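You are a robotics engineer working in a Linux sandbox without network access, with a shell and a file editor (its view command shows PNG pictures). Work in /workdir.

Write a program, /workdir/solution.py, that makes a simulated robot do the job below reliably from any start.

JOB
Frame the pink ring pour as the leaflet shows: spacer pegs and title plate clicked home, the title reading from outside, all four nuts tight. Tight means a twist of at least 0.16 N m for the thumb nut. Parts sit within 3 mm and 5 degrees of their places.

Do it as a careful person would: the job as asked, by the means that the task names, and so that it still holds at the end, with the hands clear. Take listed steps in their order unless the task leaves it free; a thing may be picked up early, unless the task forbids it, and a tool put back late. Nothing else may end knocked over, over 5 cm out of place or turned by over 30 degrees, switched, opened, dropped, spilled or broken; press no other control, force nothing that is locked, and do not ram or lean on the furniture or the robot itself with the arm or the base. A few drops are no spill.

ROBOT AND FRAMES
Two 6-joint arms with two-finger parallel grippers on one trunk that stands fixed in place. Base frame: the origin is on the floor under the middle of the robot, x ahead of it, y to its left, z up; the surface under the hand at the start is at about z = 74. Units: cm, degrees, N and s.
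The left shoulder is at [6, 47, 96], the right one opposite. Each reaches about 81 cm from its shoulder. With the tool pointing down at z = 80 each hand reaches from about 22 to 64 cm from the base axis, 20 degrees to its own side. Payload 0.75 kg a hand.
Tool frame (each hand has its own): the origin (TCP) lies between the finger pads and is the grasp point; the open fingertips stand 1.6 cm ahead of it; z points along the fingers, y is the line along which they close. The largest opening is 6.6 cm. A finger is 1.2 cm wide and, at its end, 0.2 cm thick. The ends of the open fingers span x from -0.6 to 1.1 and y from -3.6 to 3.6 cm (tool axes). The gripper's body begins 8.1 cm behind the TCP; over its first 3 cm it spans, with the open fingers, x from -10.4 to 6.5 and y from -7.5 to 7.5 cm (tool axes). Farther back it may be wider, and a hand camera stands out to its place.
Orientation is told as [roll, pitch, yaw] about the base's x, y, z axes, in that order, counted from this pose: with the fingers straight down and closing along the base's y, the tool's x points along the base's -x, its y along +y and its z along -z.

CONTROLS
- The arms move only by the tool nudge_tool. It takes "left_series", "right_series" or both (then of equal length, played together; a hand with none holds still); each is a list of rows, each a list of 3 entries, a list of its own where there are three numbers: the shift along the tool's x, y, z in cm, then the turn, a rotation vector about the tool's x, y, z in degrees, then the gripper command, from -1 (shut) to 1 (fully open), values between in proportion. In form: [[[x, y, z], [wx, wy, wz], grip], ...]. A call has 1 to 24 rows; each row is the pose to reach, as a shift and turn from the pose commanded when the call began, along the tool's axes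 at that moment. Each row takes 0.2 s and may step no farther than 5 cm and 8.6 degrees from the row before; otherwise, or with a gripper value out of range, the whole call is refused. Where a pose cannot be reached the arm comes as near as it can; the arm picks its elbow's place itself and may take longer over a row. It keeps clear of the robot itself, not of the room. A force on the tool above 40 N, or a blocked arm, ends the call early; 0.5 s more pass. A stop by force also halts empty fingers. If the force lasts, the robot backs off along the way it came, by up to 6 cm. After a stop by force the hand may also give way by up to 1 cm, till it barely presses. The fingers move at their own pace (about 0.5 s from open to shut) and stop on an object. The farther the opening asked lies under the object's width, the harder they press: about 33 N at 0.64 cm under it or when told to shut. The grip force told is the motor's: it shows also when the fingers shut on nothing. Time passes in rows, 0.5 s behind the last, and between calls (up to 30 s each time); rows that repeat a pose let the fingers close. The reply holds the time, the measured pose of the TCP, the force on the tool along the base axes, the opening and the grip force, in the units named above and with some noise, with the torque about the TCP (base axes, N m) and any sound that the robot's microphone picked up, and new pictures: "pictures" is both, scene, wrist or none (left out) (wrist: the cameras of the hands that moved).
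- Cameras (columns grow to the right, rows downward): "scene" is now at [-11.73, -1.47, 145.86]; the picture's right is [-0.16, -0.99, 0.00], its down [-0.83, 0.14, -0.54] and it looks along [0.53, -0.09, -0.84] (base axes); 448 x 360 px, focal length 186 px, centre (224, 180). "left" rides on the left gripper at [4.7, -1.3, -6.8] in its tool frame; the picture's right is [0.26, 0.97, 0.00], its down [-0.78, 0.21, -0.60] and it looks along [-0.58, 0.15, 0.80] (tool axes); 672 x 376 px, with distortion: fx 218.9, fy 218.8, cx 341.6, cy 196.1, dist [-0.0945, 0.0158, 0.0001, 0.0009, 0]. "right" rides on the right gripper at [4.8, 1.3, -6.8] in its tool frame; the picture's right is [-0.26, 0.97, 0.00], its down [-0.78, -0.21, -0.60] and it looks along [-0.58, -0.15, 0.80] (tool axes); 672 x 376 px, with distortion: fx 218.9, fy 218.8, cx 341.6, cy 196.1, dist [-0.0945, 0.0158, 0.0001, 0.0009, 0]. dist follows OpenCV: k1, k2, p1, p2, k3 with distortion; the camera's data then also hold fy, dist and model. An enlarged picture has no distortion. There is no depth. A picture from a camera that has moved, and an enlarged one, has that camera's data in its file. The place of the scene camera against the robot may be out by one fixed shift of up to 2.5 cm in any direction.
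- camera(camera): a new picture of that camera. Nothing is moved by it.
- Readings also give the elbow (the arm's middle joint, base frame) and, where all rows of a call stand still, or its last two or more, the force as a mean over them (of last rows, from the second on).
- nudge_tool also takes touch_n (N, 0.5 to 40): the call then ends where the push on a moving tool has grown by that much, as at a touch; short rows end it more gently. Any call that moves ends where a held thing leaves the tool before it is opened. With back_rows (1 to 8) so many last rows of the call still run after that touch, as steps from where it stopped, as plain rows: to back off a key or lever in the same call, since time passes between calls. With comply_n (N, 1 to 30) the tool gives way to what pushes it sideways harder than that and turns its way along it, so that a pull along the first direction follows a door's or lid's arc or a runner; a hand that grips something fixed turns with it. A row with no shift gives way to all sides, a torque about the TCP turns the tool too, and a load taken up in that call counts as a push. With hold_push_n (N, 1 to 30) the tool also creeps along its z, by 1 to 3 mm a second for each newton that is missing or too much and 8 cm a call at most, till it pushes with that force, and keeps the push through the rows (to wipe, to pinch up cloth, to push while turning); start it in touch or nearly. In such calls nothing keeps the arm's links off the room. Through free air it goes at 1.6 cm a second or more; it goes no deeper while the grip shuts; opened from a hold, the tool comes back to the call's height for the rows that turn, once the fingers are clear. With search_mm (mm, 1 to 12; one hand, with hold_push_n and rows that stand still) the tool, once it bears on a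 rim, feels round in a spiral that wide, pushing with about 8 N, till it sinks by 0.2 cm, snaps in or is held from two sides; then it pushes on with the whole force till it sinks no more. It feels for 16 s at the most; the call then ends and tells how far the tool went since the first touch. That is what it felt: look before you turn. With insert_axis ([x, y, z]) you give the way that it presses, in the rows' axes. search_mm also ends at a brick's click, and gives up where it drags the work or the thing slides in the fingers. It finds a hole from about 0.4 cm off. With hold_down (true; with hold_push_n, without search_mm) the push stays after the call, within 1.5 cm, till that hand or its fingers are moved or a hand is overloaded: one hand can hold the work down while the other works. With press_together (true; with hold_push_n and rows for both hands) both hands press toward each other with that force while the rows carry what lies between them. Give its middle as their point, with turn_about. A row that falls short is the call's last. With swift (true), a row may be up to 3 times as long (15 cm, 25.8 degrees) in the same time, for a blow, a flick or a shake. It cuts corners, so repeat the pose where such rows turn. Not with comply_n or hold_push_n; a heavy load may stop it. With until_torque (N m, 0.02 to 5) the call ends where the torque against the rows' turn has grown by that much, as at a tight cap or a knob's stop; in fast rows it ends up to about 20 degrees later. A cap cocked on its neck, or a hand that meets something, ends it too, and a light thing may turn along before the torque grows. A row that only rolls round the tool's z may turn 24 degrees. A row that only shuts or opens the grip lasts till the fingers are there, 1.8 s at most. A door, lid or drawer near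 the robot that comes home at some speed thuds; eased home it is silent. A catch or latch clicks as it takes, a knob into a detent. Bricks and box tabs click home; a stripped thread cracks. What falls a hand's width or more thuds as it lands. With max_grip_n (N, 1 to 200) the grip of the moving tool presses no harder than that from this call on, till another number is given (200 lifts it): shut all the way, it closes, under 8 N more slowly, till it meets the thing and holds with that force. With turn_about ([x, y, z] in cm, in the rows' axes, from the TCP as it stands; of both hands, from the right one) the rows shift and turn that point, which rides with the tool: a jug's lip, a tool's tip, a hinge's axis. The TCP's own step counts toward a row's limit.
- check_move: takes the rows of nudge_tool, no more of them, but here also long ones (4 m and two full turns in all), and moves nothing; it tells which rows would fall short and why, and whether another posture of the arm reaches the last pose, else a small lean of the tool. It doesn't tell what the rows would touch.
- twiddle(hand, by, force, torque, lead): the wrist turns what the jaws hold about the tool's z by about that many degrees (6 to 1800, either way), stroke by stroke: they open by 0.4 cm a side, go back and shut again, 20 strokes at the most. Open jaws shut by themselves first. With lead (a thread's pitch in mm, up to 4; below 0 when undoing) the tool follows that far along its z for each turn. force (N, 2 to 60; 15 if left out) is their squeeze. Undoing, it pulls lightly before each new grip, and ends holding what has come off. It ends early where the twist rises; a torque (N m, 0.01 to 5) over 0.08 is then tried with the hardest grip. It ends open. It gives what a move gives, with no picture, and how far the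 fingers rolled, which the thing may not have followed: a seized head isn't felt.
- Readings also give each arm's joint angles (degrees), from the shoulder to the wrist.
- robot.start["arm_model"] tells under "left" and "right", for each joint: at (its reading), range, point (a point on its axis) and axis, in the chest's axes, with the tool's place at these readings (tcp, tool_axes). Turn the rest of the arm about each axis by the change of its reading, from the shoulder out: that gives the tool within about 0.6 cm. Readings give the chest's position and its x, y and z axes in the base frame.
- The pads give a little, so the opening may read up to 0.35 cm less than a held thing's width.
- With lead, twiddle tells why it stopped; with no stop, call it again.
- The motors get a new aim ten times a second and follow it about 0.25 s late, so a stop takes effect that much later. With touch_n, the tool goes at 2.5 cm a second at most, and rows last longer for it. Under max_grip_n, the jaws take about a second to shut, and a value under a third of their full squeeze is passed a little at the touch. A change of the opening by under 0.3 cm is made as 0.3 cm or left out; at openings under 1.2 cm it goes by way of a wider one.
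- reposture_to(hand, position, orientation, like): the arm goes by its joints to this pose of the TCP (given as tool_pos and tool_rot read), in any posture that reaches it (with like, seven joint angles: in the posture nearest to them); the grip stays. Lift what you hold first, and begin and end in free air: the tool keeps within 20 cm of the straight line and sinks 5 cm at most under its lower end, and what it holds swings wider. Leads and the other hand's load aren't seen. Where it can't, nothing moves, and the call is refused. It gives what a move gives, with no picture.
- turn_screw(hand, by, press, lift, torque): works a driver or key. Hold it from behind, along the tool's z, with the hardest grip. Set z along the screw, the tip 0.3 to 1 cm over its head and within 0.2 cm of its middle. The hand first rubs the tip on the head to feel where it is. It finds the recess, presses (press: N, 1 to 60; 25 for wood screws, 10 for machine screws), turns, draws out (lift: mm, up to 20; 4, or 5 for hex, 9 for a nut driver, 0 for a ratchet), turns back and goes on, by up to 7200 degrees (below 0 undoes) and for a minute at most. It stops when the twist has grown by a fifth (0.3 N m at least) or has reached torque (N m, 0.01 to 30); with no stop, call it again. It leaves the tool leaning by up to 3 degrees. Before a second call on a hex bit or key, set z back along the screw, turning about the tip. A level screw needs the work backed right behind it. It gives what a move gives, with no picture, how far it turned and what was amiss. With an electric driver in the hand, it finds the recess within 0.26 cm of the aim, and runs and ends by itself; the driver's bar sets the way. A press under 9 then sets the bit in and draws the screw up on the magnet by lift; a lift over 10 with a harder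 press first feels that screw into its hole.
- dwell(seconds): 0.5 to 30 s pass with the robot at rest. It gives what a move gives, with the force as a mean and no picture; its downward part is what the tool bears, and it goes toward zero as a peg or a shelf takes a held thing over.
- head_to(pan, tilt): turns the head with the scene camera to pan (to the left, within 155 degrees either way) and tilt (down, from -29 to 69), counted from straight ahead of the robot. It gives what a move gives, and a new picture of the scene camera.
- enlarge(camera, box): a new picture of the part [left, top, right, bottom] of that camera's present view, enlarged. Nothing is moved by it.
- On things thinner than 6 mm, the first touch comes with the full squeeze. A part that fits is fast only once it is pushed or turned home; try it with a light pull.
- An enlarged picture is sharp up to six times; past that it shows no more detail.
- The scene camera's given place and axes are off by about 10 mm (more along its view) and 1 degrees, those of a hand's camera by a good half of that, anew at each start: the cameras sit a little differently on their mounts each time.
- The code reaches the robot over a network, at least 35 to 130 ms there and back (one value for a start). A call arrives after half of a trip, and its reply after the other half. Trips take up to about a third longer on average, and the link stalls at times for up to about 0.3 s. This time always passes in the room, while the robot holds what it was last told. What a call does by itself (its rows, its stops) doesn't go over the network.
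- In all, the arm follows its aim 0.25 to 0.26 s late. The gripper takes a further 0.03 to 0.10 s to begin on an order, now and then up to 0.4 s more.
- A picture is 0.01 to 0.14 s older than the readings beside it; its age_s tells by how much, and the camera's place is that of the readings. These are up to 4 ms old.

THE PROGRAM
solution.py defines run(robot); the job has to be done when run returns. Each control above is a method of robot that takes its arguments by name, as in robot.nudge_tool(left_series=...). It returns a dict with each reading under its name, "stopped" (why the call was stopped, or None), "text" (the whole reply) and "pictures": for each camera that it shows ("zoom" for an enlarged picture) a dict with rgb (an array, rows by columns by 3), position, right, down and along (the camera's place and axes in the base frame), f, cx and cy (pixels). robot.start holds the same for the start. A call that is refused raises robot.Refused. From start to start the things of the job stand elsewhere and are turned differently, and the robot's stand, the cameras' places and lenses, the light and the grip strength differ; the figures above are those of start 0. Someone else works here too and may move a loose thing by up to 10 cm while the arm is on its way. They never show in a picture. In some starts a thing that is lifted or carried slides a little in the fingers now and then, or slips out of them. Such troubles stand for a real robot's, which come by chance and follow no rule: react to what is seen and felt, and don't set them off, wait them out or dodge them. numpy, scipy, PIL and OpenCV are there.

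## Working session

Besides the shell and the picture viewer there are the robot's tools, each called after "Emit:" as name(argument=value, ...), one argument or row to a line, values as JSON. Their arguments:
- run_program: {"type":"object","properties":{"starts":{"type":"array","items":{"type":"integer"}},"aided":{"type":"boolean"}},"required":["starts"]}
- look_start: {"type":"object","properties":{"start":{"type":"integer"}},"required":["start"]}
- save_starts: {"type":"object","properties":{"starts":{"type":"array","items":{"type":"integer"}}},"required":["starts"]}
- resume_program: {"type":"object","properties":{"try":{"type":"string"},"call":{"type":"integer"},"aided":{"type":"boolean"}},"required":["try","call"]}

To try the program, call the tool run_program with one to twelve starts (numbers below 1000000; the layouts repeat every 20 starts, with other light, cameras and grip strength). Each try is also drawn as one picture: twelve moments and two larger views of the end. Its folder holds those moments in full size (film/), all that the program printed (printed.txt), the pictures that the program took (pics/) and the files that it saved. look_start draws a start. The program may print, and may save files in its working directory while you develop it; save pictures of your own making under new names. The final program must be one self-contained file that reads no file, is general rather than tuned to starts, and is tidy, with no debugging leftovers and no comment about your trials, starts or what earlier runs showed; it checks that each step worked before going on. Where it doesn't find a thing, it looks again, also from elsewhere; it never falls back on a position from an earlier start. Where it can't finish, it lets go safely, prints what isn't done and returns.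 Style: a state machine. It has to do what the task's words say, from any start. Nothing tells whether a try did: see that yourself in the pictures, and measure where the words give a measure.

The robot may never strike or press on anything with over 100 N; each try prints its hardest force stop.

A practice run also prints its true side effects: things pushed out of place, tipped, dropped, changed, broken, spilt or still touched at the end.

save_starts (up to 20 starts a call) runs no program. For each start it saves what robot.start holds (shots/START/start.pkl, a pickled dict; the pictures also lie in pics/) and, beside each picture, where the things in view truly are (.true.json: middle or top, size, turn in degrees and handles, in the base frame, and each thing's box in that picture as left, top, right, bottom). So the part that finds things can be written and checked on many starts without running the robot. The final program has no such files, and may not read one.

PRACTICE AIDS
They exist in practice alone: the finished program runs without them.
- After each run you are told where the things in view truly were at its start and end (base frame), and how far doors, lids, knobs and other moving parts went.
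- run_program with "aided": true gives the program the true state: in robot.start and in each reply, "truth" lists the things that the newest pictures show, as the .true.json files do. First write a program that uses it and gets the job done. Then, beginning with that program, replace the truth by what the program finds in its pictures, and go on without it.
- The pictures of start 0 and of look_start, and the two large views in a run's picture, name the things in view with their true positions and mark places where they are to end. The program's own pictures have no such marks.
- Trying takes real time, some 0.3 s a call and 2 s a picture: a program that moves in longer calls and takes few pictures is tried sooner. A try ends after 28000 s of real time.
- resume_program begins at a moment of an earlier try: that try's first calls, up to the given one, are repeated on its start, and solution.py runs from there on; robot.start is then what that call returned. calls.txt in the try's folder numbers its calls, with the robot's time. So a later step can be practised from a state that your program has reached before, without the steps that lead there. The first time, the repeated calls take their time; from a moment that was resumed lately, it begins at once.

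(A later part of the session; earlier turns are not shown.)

```bash
cd /workdir && cat src/e_survey.py src/f_finding.py src/g_bench.py
```

```text
# ---------------------------------------------------------------------------- finding the way around

TABLE_GUESS = 74.0
HEAD_AIMS = ((0, 50), (0, 42), (12, 50), (-12, 50))


class Overview:
    """The head camera. Its true pose is taken from its view of the frame back."""

    def __init__(self, robot):
        self.robot, self.correction, self.wide = robot, np.eye(4), None

    def look(self, T, low, high):
        """An enlarged picture of a level patch, given by its corners in the axes of T."""
        self.wide.camera = self.correction @ self.wide.told
        pixels = self.wide.pixels(apply(T, [(x, y, 0) for x in (low[0], high[0]) for y in (low[1], high[1])]))
        box = np.clip([pixels.min(0), pixels.max(0) + 1], 0, self.wide.rgb.shape[1::-1]).astype(int).ravel()
        picture = Picture(self.robot.enlarge(camera="scene", box=box.tolist())["pictures"]["zoom"])
        picture.camera = self.correction @ picture.told
        return picture

    def find_back(self):
        """Look for a dark square on lighter ground. Gives the frame back's pose as this camera has it."""
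        self.wide = Picture(self.robot.camera(camera="scene")["pictures"]["scene"])
        z = TABLE_GUESS + 1.7
        grid = np.stack(np.meshgrid(np.arange(20.0, 80), np.arange(-45.0, 46), [z], indexing="ij"), -1)[:, :, 0]
        light = np.log(self.wide.colours(grid).mean(-1) + 5)
        contrast = (cv2.blur(light, (29, 29)) - cv2.blur(light, (21, 21)))[12:-12, 12:-12]
        middle = grid[12:-12, 12:-12][np.unravel_index(contrast.argmax(), contrast.shape)]
        picture = self.look(flat(*middle), (-18, -18), (20, 18))
        fit = best_back(picture, flat(*middle), 30, (0, -5, 5, -12, 12))
        if fit.quality < 0.7:
            raise Setback("the frame back is not to be seen")
        return fit.pose


def best_back(picture, guess, reach, yaws):
    """Fit the bare frame back, freely in space, from a few first guesses."""
    best = None
    for yaw in yaws:
        start = slide_to_edges(picture, BACK, guess @ flat(0, 0, 0, yaw), reach, keep_level=False)
        fit = Fit([picture], BACK, start, (3, 3, 3, 5, 5, 5), (12, 8, 5, 3, 2, 2))
        if best is None or fit.quality > best.quality:
            best = fit
        if best.quality > 0.88:
            break
    return best


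class Calibration:
    """Finds the joints' zero errors, the hand cameras' seats and the frame back's pose from pictures of it."""

    VIEWS = 9
    SPREAD = np.array([3.0] * 6 + [0.5] * 3 + [0.6] * 3)
    NOISE = np.diag(np.array([0.06] * 3 + [0.15] * 3) ** 2)

    def __init__(self, arms, back):
        self.arms, self.views = arms, []
        self.first = np.r_[back[:2, 3], TABLE_GUESS + 1.7, yaw_of(back)]
        self.errors, self.back = np.zeros(28), flat(*self.first)

    def viewpoints(self, arm):
        """Reachable poses from which the hand sees the frame back, as unlike each other as they can be."""
        rng, centre, poses = np.random.default_rng(0), self.back[:3, 3], []
        outward = heading(centre - arm.shoulder)
        while len(poses) < 150:
            R = (lean(outward + rng.uniform(-50, 50), rng.choice([0, 0, 15, 30]))
                 @ rot_z(outward / 2 + rng.uniform(-80, 80)) @ TOOL_DOWN)
            sight = R @ [-0.4, 0, 0.92]
            T = pose(R, centre + [*rng.uniform(-6, 6, 2), 0] + sight / sight[2] * rng.uniform(11, 19))
            if arm.slack(T) > 8:
                poses.append(T)
        joints = np.array([arm.backward(T) for T in poses]) / [8, 15, 25, 20, 20, 50]
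        chosen = [int(np.argmax([T[2, 3] - tilt_of(T @ pose(TOOL_DOWN)) for T in poses]))]
        while len(chosen) < self.VIEWS:
            chosen.append(int(np.linalg.norm(joints[:, None] - joints[chosen], axis=2).min(1).argmax()))
        return [poses[i] for i in chosen[:1] + sorted(chosen[1:], key=lambda i: joints[i, 5])]

    def learn(self, arm):
        """Tells how many pictures could be used."""
        used = 0
        for goal in self.viewpoints(arm):
            arm.travel(goal, 0, rest=3)
            picture = arm.look()
            fit = best_back(picture, self.back, 64 if used == 0 else 30, (0, -4, 4, -8, 8))
            if fit.quality > 0.65 and fit.count > 80:
                weight = np.linalg.inv(np.linalg.cholesky(fit.spread + self.NOISE))
                self.views.append((arm, picture.joints, inverse(picture.camera) @ fit.pose, weight))
                self.solve()
                arm.goal, used = arm.tool(), used + 1
        return used

    def _take(self, errors):
        for arm, own in zip(self.arms, errors[:24].reshape(2, 12)):
            arm.offsets, arm.mount = own[:6].copy(), MOUNTS[arm.name] @ twist(own[6:])
        self.errors, self.back = errors, flat(*(self.first + errors[24:]))

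    def _misses(self, errors):
        self._take(errors)
        misses = [weight @ twist_of(inverse(self.back) @ arm.forward(joints + arm.offsets) @ arm.mount @ seen)
                  for arm, joints, seen, weight in self.views]
        return np.concatenate(misses + [errors / np.r_[self.SPREAD, self.SPREAD, 2, 2, 1, 2]])

    def solve(self):
        self._take(least_squares(self._misses, self.errors, loss="soft_l1", f_scale=2.5, max_nfev=12).x)


# ---------------------------------------------------------------------------- finding the parts

class Map:
    """Some pictures redrawn as a map of the work board, true for things at one height above it.

    `red`, `blue` and `light` are logarithmic, and counted from the board's own colour.
    """

    STEP = 0.2

    def __init__(self, pictures, board, height, others):
        xs, ys = np.arange(-20.6, 17, self.STEP), np.arange(-52, 52, self.STEP)
        local = np.stack(np.meshgrid(xs, ys, [height], indexing="ij"), -1)[:, :, 0]
        self.points, self.yaw, self.before_leaflet = apply(board, local), yaw_of(board), local[..., 0] < 15
        colour, nearest = np.ones(local.shape, np.float32), np.full(local.shape[:2], np.inf)
        for picture in pictures:
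            off_centre = abs(picture.pixels(self.points) / picture.rgb.shape[1::-1] - 0.5).max(-1)
            better = picture.shows(self.points) & (off_centre < nearest)
            better[better] = picture.unblocked(self.points[better], others, 0.3)
            colour[better], nearest[better] = picture.colours(self.points)[better], off_centre[better]
        self.seen, logs = nearest < np.inf, np.log(colour + 3)
        layers = np.stack([logs[..., 0] - logs[..., 1], logs[..., 2] - logs[..., 1], logs[..., 1]], -1)
        ground = layers[self.seen & (abs(local[..., 0] + 2) < 15) & (abs(local[..., 1]) < 37)]
        if len(ground) > 100:
            ground = ground[ground[:, 2] > np.percentile(ground[:, 2], 90) - 0.8]
            blueness = ground[:, 1] - ground[:, 0]
            layers -= np.median(ground[blueness >= np.percentile(blueness, 65)], 0)
        self.red, self.blue, self.light = np.moveaxis(layers, -1, 0)

    def like(self, red, blue, spread):
        return np.exp(-((self.red - red) ** 2 + (self.blue - blue) ** 2) / spread ** 2) * self.seen

    def brass(self):
        return np.clip(-self.blue - 1.5 * self.red, 0, 0.4) / 0.4 * (self.red > 0.12) * (self.light > -1) * self.seen

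    def patches(self, field, length, width, least, rim=0.0, clear=0.8):
        """The poses of patches of this size that a field fills, best first. What lies round them counts against."""
        span = np.arange(-length / 2 - 2, length / 2 + 2.1, self.STEP)
        xs, ys = np.meshgrid(span - span.mean(), span - span.mean(), indexing="ij")
        angles, scores = [0] if length == width else np.arange(-90, 90, 60 / length), []

        def off_axis(x, y, angle):
            along, across = np.tensordot(rot_z(-angle)[:2, :2], [x, y], 1)
            return np.hypot(np.maximum(abs(along) - (length - width) / 2, 0), across) - width / 2

        for angle in angles:
            off = off_axis(xs, ys, angle)
            inner, outer = off <= 0, abs(off - clear - 0.4) < 0.4
            kernel = inner / inner.sum() - rim * outer / outer.sum()
            scores.append(cv2.filter2D(field.astype(np.float32), -1, kernel, borderType=cv2.BORDER_CONSTANT))
        best, score, found = np.argmax(scores, 0), np.max(scores, 0), []
        while score.max() > least and len(found) < 8:
            place = np.unravel_index(score.argmax(), score.shape)
            point, yaw = self.points[place], angles[best[place]] + self.yaw
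            found.append(flat(*point, yaw))
            x, y, _ = np.moveaxis(self.points - point, -1, 0)
            score[off_axis(x, y, yaw) < 0.7 * width] = 0
        return found

    def small_things(self, back):
        """Pegs, nuts and the plate, each where it would be if it stood upright on the board."""
        brass = self.brass()
        nuts = self.patches((brass > 0.75) * 1.0, 1.8, 1.8, 0.42, 1.5)
        for T in nuts:
            brass[np.linalg.norm(self.points - T[:3, 3], axis=-1) < 1.7] = 0
        plates = [T @ flat(0, 0, 0, 90) for T in self.patches(np.minimum(brass / 0.45, 1), 5.4, 1.2, 0.25, 0.7)[:1]]
        white = self.like(0.1, -0.1, 0.075) * (self.light > -0.4)
        white[abs(apply(inverse(back), self.points)[..., :2]).max(-1) < 7] *= 0.72  # the grommets are white too
        pegs = self.patches(white * self.before_leaflet, 2.2, 2.2, 0.4, 1.0)
        return [Thing(kind, shift(z=kind.rest - 1) @ T) for kind, found in ((PEGS, pegs), (NUTS, nuts), (PLATES, plates))
                for T in found]


def find_painting(pictures, board, others):
    chart = Map(pictures, board, 4.2, others)
    pink = (chart.red + 0.6 * chart.blue > 0.27) * chart.seen
    fits = []
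    for T in chart.patches(pink, 15, 15, 0.3)[:1]:
        picture = facing(pictures, T)
        for yaw in (0, -8, 8, -18, 18, -30, 30):
            guess = slide_to_edges(picture, PAINTING, T @ flat(0, 0, -1.8, yaw), 24, others)
            fits.append(Fit([picture], PAINTING, guess, (2, 2, 0.1, 0.5, 0.5, 8), others=others))
    best = max(fits, key=lambda fit: fit.quality, default=None)
    return [Thing(PAINTINGS, best.pose)] if best and best.quality > 0.45 else []


def find_rails(pictures, board, others):
    chart, rails = Map(pictures, board, RAIL_HEIGHT, others), []
    for T in chart.patches(chart.like(0.32, -0.48, 0.11), 19, 2.2, 0.45, 0.2, 1.4):
        picture, fits = facing(pictures, T), []
        for shape in (LOWER_RAIL, UPPER_RAIL):
            for along in (-1.5, 1.5):
                guess = slide_to_edges(picture, shape, T @ shift(along, 0, -RAIL_HEIGHT), 12, others)
                fits.append((Fit([picture], shape, guess, (2, 2, 0.15, 4, 0.5, 4), (6, 4, 3, 2), others), shape))
        fit, shape = max(fits, key=lambda pair: pair[0].quality)
        if fit.quality > 0.66 and all(abs(apply(inverse(rail.pose), fit.pose[:3, 3])[1]) > 2 for rail in rails):
            kind = UPPER_RAILS if shape is UPPER_RAIL else DRILLED_RAILS if is_drilled(picture, fit.pose) else LOWER_RAILS
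            rails.append(Thing(kind, fit.pose))
    return rails


def is_drilled(picture, T):
    """Whether a rail has the plate's two dark holes in its top."""
    patch = np.stack(np.meshgrid(np.linspace(-0.7, 0.7, 15), np.linspace(-0.7, 0.7, 15), [RAIL_HEIGHT]), -1)[:, :, 0]
    lights = [picture.colours(apply(T, patch + [x, 0, 0])).mean(-1) for x in (-1.8, 1.8)]
    return all(light.min() < 0.72 * np.median(light) for light in lights)


def facing(pictures, T):
    """The picture that has a place nearest its middle."""
    return min(pictures, key=lambda picture: abs(picture.pixels(T[:3, 3]) / picture.rgb.shape[1::-1] - 0.5).max())


def legibility(picture, T):
    """How much the plate's face looks like its title, read the right way round."""
    face = np.stack(np.meshgrid(np.arange(0.45, -0.5, -0.05), np.arange(2.7, -2.75, -0.05), [0], indexing="ij"), -1)
    ink = -picture.colours(apply(T, face[:, :, 0])).mean(-1)
    return cv2.matchTemplate(ink, np.repeat(TITLE, 2, 0), cv2.TM_CCOEFF_NORMED).max()


def examine(thing, view, others, freedom=None):
    """Fit a thing to a hand's view of it: a wide picture and, for a small thing, an enlarged one."""
    kind, wide, freedom = thing.kind, view[0], thing.kind.lying if freedom is None else freedom
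    scale = wide.focal[0] / np.linalg.norm(thing.pose[:3, 3] - wide.camera[:3, 3])
    upright = levelled(thing.pose, thing.pose[2, 3])
    fits = []
    for guess in ([thing.pose] if tilt_of(thing.pose) > 2 else []) + [upright @ tilt for tilt in kind.tilts]:
        guess = slide_to_edges(wide, kind.shape, guess, int(1.6 * scale), others, keep_level=not kind.small)
        fits.append(Fit([wide], kind.shape, guess, freedom, (6, 4, 3, 2, 2), others))
    fits = sorted(fits, key=lambda fit: -fit.quality)[:3]
    fits = [Fit(view[-1:] if kind.small else view, kind.shape, fit.pose, freedom, (12, 8, 5, 3, 3), others) for fit in fits]
    if kind is PLATES:
        for fit in fits:
            fit.pose = max(fit.pose, fit.pose @ flat(0, 0, 0, 180), key=lambda T: legibility(view[-1], T))
            fit.quality = min(fit.quality + 0.1, legibility(view[-1], fit.pose) + 0.1)
    return max(fits, key=lambda fit: fit.quality)


# ---------------------------------------------------------------------------- what lies where

PIVOT, SWEEP = (1.4, 1.3), 15.6  # where on the board the frame can be turned, and the radius that this takes


class Bench:
    """What is known of the work board: the frame, which of its seats are filled, and the loose things."""

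    def __init__(self, overview, back, seen_back):
        self.overview = overview
        self.home = self.back = self.seen_back = back
        self.filled, self.loose = [], []
        overview.correction = back @ inverse(seen_back)
        self.board = back @ shift(z=-BACK_HEIGHT)
        self._find_board()

    def _find_board(self):
        """Fit the board. Being wide, it also tells the head camera's slant better than the frame back does."""
        pictures, others = self._tiles(), [(BACK, self.back)]
        best = None
        for x, y in sorted(np.ndindex(9, 9), key=lambda step: np.hypot(step[0] - 4, step[1] - 4)):
            guess = self.board @ shift(2.5 * (x - 4), 2.5 * (y - 4))
            fit = Fit(pictures, BOARD + RACKS, guess, (3, 3, 1, 2, 2, 3), (16, 12, 8, 5, 3, 2), others)
            best = fit if best is None or fit.quality > best.quality else best
            if best.quality > 0.6:
                break
        else:
            return
        offset = inverse(best.pose) @ self.back
        guess = best.pose @ levelled(offset, BACK_HEIGHT)
        guess = slide_to_edges(pictures[1], BACK, guess, 12)
        seen = Fit(pictures, BACK, guess, (2, 2, 0.01, 0.01, 0.01, 3)).pose
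        self.board = levelled(self.back @ inverse(seen) @ best.pose, self.board[2, 3])
        self.overview.correction = self.back @ inverse(seen) @ self.overview.correction

    def _tiles(self):
        return [self.overview.look(self.board @ shift(z=1), (-21, y - 17), (17, y + 17)) for y in (-31, 0, 31)]

    def frame(self):
        """The shape of the frame as far as it is built."""
        parts = [SEATS[i] for i in self.filled]
        hidden = PAINTING_SEAT in parts
        return SLAB + STUDS + ([] if hidden else GROMMETS) + [
            solid.placed(seat.pose) for seat in parts if not (hidden and seat.kind is PEGS) for solid in seat.kind.shape]

    def open_seats(self, seats):
        return [seat for seat in seats if SEATS.index(seat) not in self.filled]

    def fill(self, seat):
        self.filled.append(SEATS.index(seat))

    def ground(self):
        return [(BOARD + TABLE, self.board), (SLAB, self.back)]

    def obstacles(self, but=None):
        return ([(RACKS + BARS + LEAFLET, self.board), (self.frame()[len(SLAB):], self.back)]
                + [thing.solid() for thing in self.loose if thing is not but])

    def screens(self, but=None):
        """What may hide a thing from a camera."""
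        return [(RACKS, self.board), (self.frame(), self.back)] + [
            thing.solid() for thing in self.loose if thing is not but and not thing.kind.small]

    def station(self, yaw):
        """The frame's pose on the spot where it can be turned."""
        return flat(*apply(self.board, (*PIVOT, BACK_HEIGHT)), yaw)

    def drawn_out(self, station, azimuth, farthest):
        """The frame's pose when it is drawn from a station in some direction, as far as there is room."""
        rim = np.array([(x, y, -0.7) for x in np.linspace(-11, 11, 23) for y in np.linspace(-11, 11, 23)
                        if max(abs(x), abs(y)) > 10.9])
        poses = [shift(*rot_z(azimuth) @ [way, 0, 0]) @ station for way in range(farthest + 1)]
        others = [(RACKS + BARS, self.board)] + [thing.solid() for thing in self.loose
                                                 if self.sweep_gap(thing.kind, thing.pose) > 0.1]
        rims = np.array([apply(T, rim) for T in poses])
        blocked = (least_gap(rims, others) < 0.9) | (apply(inverse(self.board), rims)[..., 0].min(1) < BOARD[0].low[0])
        return poses[max(np.r_[blocked, True].argmax() - 1, 0)]

    def sweep_gap(self, kind, T):
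        return np.hypot(*(apply(T, kind.footprint) - self.station(0)[:3, 3])[:, :2].T).min() - SWEEP

    def free_spots(self, thing):
        """Level places on the board for a thing, clear of the other things and of the turning frame."""
        kind = thing.kind
        yaws = (0,) if len(kind.turns) > 2 else range(0, 360 // len(kind.turns), 45)
        spots = [self.board @ flat(x, y, kind.rest, yaw)
                 for x in np.arange(-16.8, 9, 2.4) for y in np.arange(-35, 36, 1.5) for yaw in yaws]
        feet = np.array([apply(T, kind.footprint) for T in spots])
        inside = abs(apply(inverse(self.board), feet) - BOARD[0].middle)[..., :2] < BOARD[0].high[:2] - BOARD[0].middle[:2] - 0.3
        clear = least_gap(feet, self.obstacles(thing) + [(SLAB, self.back), (SLAB, self.home)]) > 1.3
        return [T for T, free in zip(spots, inside.all((1, 2)) & clear) if free and self.sweep_gap(kind, T) > 1]

    def track_frame(self, picture, others=()):
        """Find the frame again: first where it was, then farther and farther off."""
        shape, freedom = self.frame(), (1.5, 1.5, 0.1, 0.3, 0.3, 3)
        best = Fit([picture], shape, self.back, freedom, others=others)
        tries = [(0.75, 24, yaw) for yaw in (0, -5, 5, -12, 12)] + [(0.55, 130, yaw) for yaw in range(-36, 37, 6)]
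        for enough, reach, yaw in tries:
            if best.quality < enough:
                guess = slide_to_edges(picture, shape, self.back @ flat(0, 0, 0, yaw), reach, others)
                best = max(best, Fit([picture], shape, guess, freedom, others=others), key=lambda fit: fit.quality)
        if best.quality < 0.55:
            raise Setback("the frame is not to be seen")
        self.back, self.seen_back = levelled(best.pose, self.home[2, 3]), best.pose
        return best

    def overhead(self, arm, others):
        """The head's pictures of the frame (one or none), tied to where a hand has just seen the frame."""
        picture = self.overview.look(shift(*self.back[:3, 3]), (-15, -15), (19, 15))
        picture.blockers = [(hand_solids(arm.width), arm.tool())]
        fit = Fit([picture], self.frame(), self.back, (1, 1, 0.02, 0.1, 0.1, 2), others=others)
        picture.camera = self.seen_back @ inverse(fit.pose) @ picture.camera
        return [picture] if fit.quality > 0.5 else []

    def things(self, kind):
        return [thing for thing in self.loose if thing.kind is kind]

    def spot_things(self, pictures):
        """The loose things in some pictures, as far as seats are open for them."""
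        built, found = [(self.frame()[len(SLAB):], self.back)], []
        if self.open_seats([PAINTING_SEAT]):
            found += find_painting(pictures, self.board, built)
        if self.open_seats(LOWER_SEATS + UPPER_SEATS):
            found += find_rails(pictures, self.board, [(RACKS, self.board), (self.frame(), self.back)]
                                + [thing.solid() for thing in found])
        hiding = built + [thing.solid() for thing in found]
        found += Map(pictures, self.board, 1.0, hiding).small_things(self.back)
        return [thing for thing in found if any(seat.kind is thing.kind for seat in self.open_seats(SEATS))]

    def survey(self):
        """Find the frame and list the loose things, with the head's camera."""
        pictures = self._tiles()
        self.track_frame(pictures[1])
        self.loose = self.spot_things(pictures)
```

```bash
cd /workdir && cat src/h_hands.py src/i_turning.py
```

```text
# ---------------------------------------------------------------------------- taking and setting down

CARRY_HEIGHT = 85.5


class Way:
    """How an arm takes a thing and where it brings it: a tool pose, and the pose of the thing at the end."""

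    def __init__(self, cost, arm, thing, width, pick, target):
        self.cost, self.arm, self.thing, self.width, self.pick, self.target = cost, arm, thing, width, pick, target


def cheapest(ways):
    return min(filter(None, ways), key=lambda way: way.cost, default=None)


class Hands:
    """The skills that all parts need: choosing a grip, taking a part, and bringing it over its place.

    One hand works at a time. `arm` is that one, `thing` what it holds, and `held` that thing's pose in the tool.
    `failures` are tool poses at which something went wrong, so that the next try is made in another way.
    """

    def __init__(self, arms, bench):
        self.arms, self.bench, self.arm = arms, bench, arms[0]
        self.thing, self.held, self.failures = None, None, []

    # choosing

    def doubt(self, T):
        """A cost for the failures at or near a tool pose."""
        tip = T @ shift(*TIP)
        return sum(1 + 3 * (angle_between(T, F) < 35) for F in self.failures if distance(tip, F @ shift(*TIP)) < 2.5)

    def costs(self, arm, tools, width, thing):
        """The cost of each of some tool poses: awkward joints, and fingers close to other things."""
        costs, spare = np.array([arm.strain(T) for T in tools]), thing.kind.spare
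        usable = np.flatnonzero(costs < np.inf)
        if len(usable):
            hand = np.r_[hand_points(width + spare), hand_points(width)[:12]]
            points = np.array([apply(tools[i], hand) for i in usable])
            gap = least_gap(points, self.bench.obstacles(thing), spare - 0.3)
            floor = least_gap(points, self.bench.ground(), 0.3)
            crowding = 12 * (spare - 0.3 - gap) ** 2 + 8 * (0.3 - floor)
            costs[usable] += np.where((gap < -0.15) | (floor < -0.05), np.inf, crowding)
            costs[usable] += [self.doubt(tools[i]) for i in usable]
        return costs

    def way(self, arm, thing, place, holds):
        """The best way for this arm to bring a thing to a place (None: only to take it), if there is one."""
        kind, best = thing.kind, None
        for own_cost, width, hold in sorted(holds, key=lambda hold: hold[0]):
            limit = best.cost if best else np.inf
            if own_cost > limit:
                break
            picks = [thing.pose @ spin @ hold for spin in kind.turns]
            costs = self.costs(arm, picks, width, thing) + [angle_between(arm.goal, T) / 200 for T in picks]
            cost, pick, target = own_cost + costs.min(), picks[costs.argmin()], None
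            if place is not None and cost < limit:
                costs = self.costs(arm, [shift(z=0.2) @ place @ spin @ hold for spin in kind.turns], width, thing)
                cost, target = cost + costs.min(), place @ kind.turns[costs.argmin()] @ hold @ inverse(pick) @ thing.pose
            if cost < limit:
                best = Way(cost, arm, thing, width, pick, target)
        return best

    def best_way(self, thing, place, holds):
        return cheapest(self.way(arm, thing, place, holds) for arm in self.arms)

    def best_spot(self, thing, place=None):
        """Where to put a thing down so that it is out of the way, and easily brought to a place from there."""
        kind, best = thing.kind, (np.inf, None)
        first = self.best_way(thing, None, kind.holds)
        if first is None:
            return best
        arms = [first.arm] + ([] if place is None else [min(self.arms, key=lambda arm: arm.stretch(place @ holding(UP)))])

        def bother(T):
            return sum(np.hypot(*(T[:3, 3] - arm.shoulder)[:2]) ** 4 for arm in arms) / 50 ** 4 + distance(T, thing.pose) / 40

        for tried, spot in enumerate(sorted(self.bench.free_spots(thing), key=bother)[:40]):
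            if tried >= 24 // len(kind.turns) + 2 and best[0] < 8:
                break
            there = self.best_way(thing, spot, kind.holds)
            onward = there and self.best_way(Thing(kind, spot), place, kind.mounting)
            if onward and max(there.cost, onward.cost) < best[0]:
                best = max(there.cost, onward.cost), spot
        return best

    # looking

    def use(self, arm):
        """Get the other arm out of the way."""
        self.arm = arm
        for other in self.arms:
            if other is not arm:
                other.park()

    def go(self, goal, height=CARRY_HEIGHT):
        self.arm.travel(goal, height if distance(self.arm.goal, goal) > 4 else 0, rest=3)

    def look_from(self, point, away, arms=None):
        """Bring a hand's camera to see a point, with the tool `away` from it."""
        options = []
        for arm in arms or self.arms:
            outward = heading(point - arm.shoulder)
            for tilt in (0, 12, 24, 36):
                for spin in range(-90, 91, 30):
                    R = lean(outward, tilt) @ rot_z(outward + spin) @ TOOL_DOWN
                    T = pose(R, point - away * R[:, 2])
                    options.append((arm.strain(T) + tilt / 12 + self.doubt(T) + 2 * (arm is not self.arm), arm, T))
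        cost, arm, T = min(options, key=lambda option: option[0])
        if cost == np.inf:
            raise Setback("no hand can look there")
        self.use(arm)
        self.go(T)
        return arm.look()

    def view(self, wide, thing):
        if not thing.kind.small:
            return [wide]
        return [wide, self.arm.look_closer(wide, thing.pose[:3, 3], thing.kind.size + 1.5)]

    # taking

    def fetch(self, thing, place, holds):
        """Take a thing so that it can be brought to a place. Gives its pose there, or None if no hand can do that."""
        way = self.best_way(thing, place, holds)
        for looks in range(3):
            if way is None:
                break
            self.use(way.arm)
            self.arm.set_opening(min(way.width + thing.kind.spare + 1, WIDEST))
            self.go(way.pick @ shift(z=-6))
            fit = examine(thing, self.view(self.arm.look(), thing), self.bench.screens(thing))
            if fit.quality < 0.6:
                self.failures.append(way.pick)
                raise Setback(f"the {thing.kind.name} is not where it was seen")
            thing.pose = fit.pose
            before, way = way, self.best_way(thing, place, holds)
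            if way and way.arm is before.arm and (looks == 2 or angle_between(before.pick, way.pick) < 20):
                self.arm.set_opening(way.width + thing.kind.spare)
                if angle_between(before.pick, way.pick) > 8:
                    self.go(way.pick @ shift(z=-4))
                self.grasp(way.pick, way.width, thing.kind.name)
                self.lift(thing, inverse(self.arm.tool()) @ thing.pose, shift(z=2) @ way.pick)
                return way.target
        return None

    def grasp(self, goal, width, name):
        arm = self.arm
        self.failures.append(goal)
        arm.move(goal @ shift(z=-1.7), 1.2, rest=2)
        if arm.line_up(goal, axis=-goal[:3, 2], tolerance=0.12, spin_tolerance=2) > 0.45:
            raise Setback(f"the fingers do not get down round the {name}")
        arm.open_to(0)
        if abs(arm.width - width + 0.12) > 0.3:
            raise Setback(f"the fingers missed the {name}")
        self.failures.pop()

    def lift(self, thing, held, goal):
        self.thing, self.held = thing, held
        self.bench.loose.remove(thing)
        self.arm.move(goal, 0.9)

    def check_hold(self, view):
        """See how the thing sits in the fingers."""
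        thing, kind = self.thing, self.thing.kind
        fit = Fit(view[-1:] if kind.small else view, kind.shape, thing.pose, kind.held, (12, 8, 5, 3, 3))
        if fit.quality < 0.65:
            fit = max(fit, examine(thing, view, (), 3 * np.array(kind.held)), key=lambda fit: fit.quality)
        if fit.quality < 0.5:
            raise Setback(f"the {kind.name} is not to be seen in the fingers")
        thing.pose, self.held = fit.pose, inverse(view[0].tool) @ fit.pose

    # bringing

    def carry(self, target, height):
        """Carry the thing to a height over its target. Gives the hand's view of it."""
        clear = CARRY_HEIGHT + (2.5 if self.thing.kind is PAINTINGS else 0)
        self.go(shift(z=height) @ target @ inverse(self.held), clear)
        self.thing.pose = self.arm.tool() @ self.held
        return self.view(self.arm.look(), self.thing)

    def hover(self, place, height):
        """Carry the thing to above a place on the frame, and measure both afresh. Gives the true target and the view."""
        bench = self.bench
        for _ in range(2):
            expected = bench.back
            view = self.carry(expected @ place, height)
            bench.track_frame(view[0], [self.thing.solid()])
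            if near(expected, bench.back, 1.5, 5):
                break
        self.check_hold(view if self.thing.kind.small else view + bench.overhead(self.arm, [self.thing.solid()]))
        return bench.seen_back @ place, view

    def height_over(self, target):
        """How far the fingertips are above where they will be when the thing is at its target."""
        return apply(self.arm.tool(), TIP)[2] - apply(target @ inverse(self.held), TIP)[2]

    def bring(self, target, height, step=0.5):
        """Move the held thing to a height over its target."""
        self.arm.move(shift(z=height) @ target @ inverse(self.held), step, rest=2)

    def line_up(self, target, height, point=(0, 0, 0), spin_tolerance=1.5):
        """Ease the held thing down to a height over its target, with one point of it right over its place."""
        self.bring(target, max(self.height_over(target) - 0.35, height + 0.3))
        self.arm.line_up(shift(z=height) @ target @ inverse(self.held), apply(self.held, point),
                         spin_tolerance=spin_tolerance)

    def let_go(self):
        arm, spare = self.arm, self.thing.kind.spare
        self.thing = None
        if arm.brace.any():
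            arm.push(np.zeros(3), rest=0)
        arm.open_to(arm.width + spare + 0.1)
        arm.withdraw()

    def set_down(self, target):
        thing = self.thing
        self.check_hold(self.carry(target, 1.4))
        self.line_up(target, 0.25, spin_tolerance=5)
        self.bring(target, -0.3, 0.25)
        self.let_go()
        thing.pose = target
        self.bench.loose.append(thing)

    def put_down(self):
        """Set the held thing on the nearest free spot that its present hold allows."""
        thing, arm = self.thing, self.arm
        for spot in sorted(self.bench.free_spots(thing), key=lambda T: distance(T, arm.goal) + 9 * arm.stretch(T @ holding(UP))):
            targets = [spot @ spin for spin in thing.kind.turns]
            costs = self.costs(arm, [shift(z=0.2) @ T @ inverse(self.held) for T in targets], arm.width, thing)
            if costs.min() < 5:
                return self.set_down(targets[costs.argmin()])
        raise Setback(f"there is no room for the {thing.kind.name}")


# ---------------------------------------------------------------------------- turning the frame

class Turner:
    """The frame's far side is out of reach, so the frame is turned on the board by one of its mounted rails."""

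    def __init__(self, hands):
        self.hands, self.bench = hands, hands.bench
        self.dead_ends = []  # places of seats to which no part could be brought

    def seat_cost(self, seat, back, fetching):
        """How awkward it is to fill a seat while the frame lies at `back`. `fetching` has each arm's cost for that."""
        best = np.inf
        for arm, fetch in zip(self.hands.arms, fetching):
            if arm.stretch(back @ seat.pose @ holding(UP)) < 6:
                tools = [(cost, back @ seat.pose @ spin @ hold) for cost, _, hold in seat.kind.mounting
                         for spin in seat.kind.turns]
                best = min(best, fetch + min(cost + arm.strain(T) + arm.stretch(T) for cost, T in tools))
        return best

    def fetching(self, kind):
        """What it costs each arm to get a part of some kind, at worst by way of the other arm."""
        ways = [cheapest(self.hands.way(arm, thing, None, kind.mounting) for thing in self.bench.things(kind))
                for arm in self.hands.arms]
        return [min(way.cost / 2 if way else np.inf, 4 + kind.size / 8) for way in ways]

    def plan(self, seats):
        """The frame pose from which to fill the next of some seats, and that seat. A second one in reach counts too."""
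        bench, options = self.bench, []
        fetching = {kind: self.fetching(kind) for kind in {seat.kind for seat in seats}}
        stations = [bench.station(yaw_of(bench.home) + yaw) for yaw in range(0, 360, 15)]
        stations += [bench.drawn_out(T, *way) for T in stations for way in ((130, 8), (-130, 8), (-100, 14))]
        for back in [bench.back] + (stations + [bench.home] if self.handles() else []):
            costs = np.array([self.seat_cost(seat, back, fetching[seat.kind]) for seat in seats])
            costs += [4 * sum(near(back @ seat.pose, T, 2.5, 15) for T in self.dead_ends) for seat in seats]
            swing = wrap(yaw_of(back) - yaw_of(bench.back))
            effort = 0 if back is bench.back else 2.5 + abs(swing) / 90 + 0.1 * (swing > 0) + distance(back, stations[0]) / 10
            options.append((costs.min() + effort + np.minimum(np.sort(costs)[1:2], 4).sum() / 2, back, seats[costs.argmin()]))
        return min(options, key=lambda option: option[0])[1:]

    def handles(self):
        return [seat for seat in LOWER_SEATS + UPPER_SEATS if not self.bench.open_seats([seat])]

    def route(self, goal):
        """Poses of the frame, close together, from where it is to a goal."""
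        start, poses = self.bench.back, []
        big_turn = angle_between(start, goal) > 10
        corners = [start] + ([self.bench.station(yaw_of(T)) for T in (start, goal)] if big_turn else []) + [goal]
        for a, b in zip(corners, corners[1:]):
            n = int(max(distance(a, b) / 0.7, angle_between(a, b) / 4)) + 1
            poses += [between(a, b, (i + 1) / n) for i in range(n)]
        return poses

    def in_the_way(self):
        """The things that the turning frame would hit, but for those that were looked for there in vain."""
        return [thing for thing in self.bench.loose if self.bench.sweep_gap(thing.kind, thing.pose) < 0.1
                and sum(distance(thing.pose, T @ shift(*TIP)) < 2.5 for T in self.hands.failures) < 2]

    def _best_grip(self, route):
        """The arm and its hold, in the frame's axes, that get farthest along a route, and how far that is."""
        bench, best = self.bench, (-np.inf, None, None, 0)
        for seat in self.handles():
            if seat.kind is DRILLED_RAILS and not bench.open_seats([PLATE_SEAT]):
                holds = [hold for hold in seat.kind.holds if abs(apply(hold[2], TIP)[0]) > 4]
            else:
                holds = seat.kind.holds
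            grips = [(cost, seat.pose @ spin @ hold) for cost, _, hold in holds for spin in seat.kind.turns]
            for arm in self.hands.arms:
                costs = self.hands.costs(arm, [bench.back @ grip for _, grip in grips], 2.4, Thing(seat.kind, None))
                for (own_cost, grip), cost in zip(grips, costs):
                    n = 0
                    while cost < np.inf and n < len(route) and arm.slack(route[n] @ grip) > 9:
                        n += 1
                    score = 0.6 * n + 4 * (n == len(route)) - cost - own_cost / 2
                    if n > 1 and score > best[0]:
                        best = score, arm, grip, n
        if best[1] is None:
            raise Setback("no hand can turn the frame")
        return best[1:]

    def drag(self, goal):
        """Take the frame toward a goal, as far as one grip allows."""
        hands, bench, route = self.hands, self.bench, self.route(goal)
        arm, grip, count = self._best_grip(route)
        hands.use(arm)
        arm.set_opening(2.4 + LOWER_RAILS.spare)
        hands.go(bench.back @ grip @ shift(z=-4))
        expected = bench.back
        bench.track_frame(arm.look())
        if not near(expected, bench.back, 1.5, 5):
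            return
        hands.grasp(bench.seen_back @ grip, 2.4, "rail")
        held = inverse(bench.back) @ arm.goal
        arm.follow([T @ held for T in route[:count]], rest=3)
        for nudges in range(3):
            bench.back = levelled(arm.tool() @ inverse(held), bench.home[2, 3])
            bench.track_frame(arm.look())
            pull = goal @ inverse(bench.back) @ arm.goal
            if count < len(route) or nudges == 2 or near(bench.back, goal, 0.6, 2.5) or arm.slack(pull) < 5:
                break
            arm.move(pull, 0.6, rest=3)
        arm.move(bench.back @ held, 0.6)
        arm.open_to(2.4 + LOWER_RAILS.spare)
        arm.withdraw(4)
        bench.track_frame(arm.look())
```

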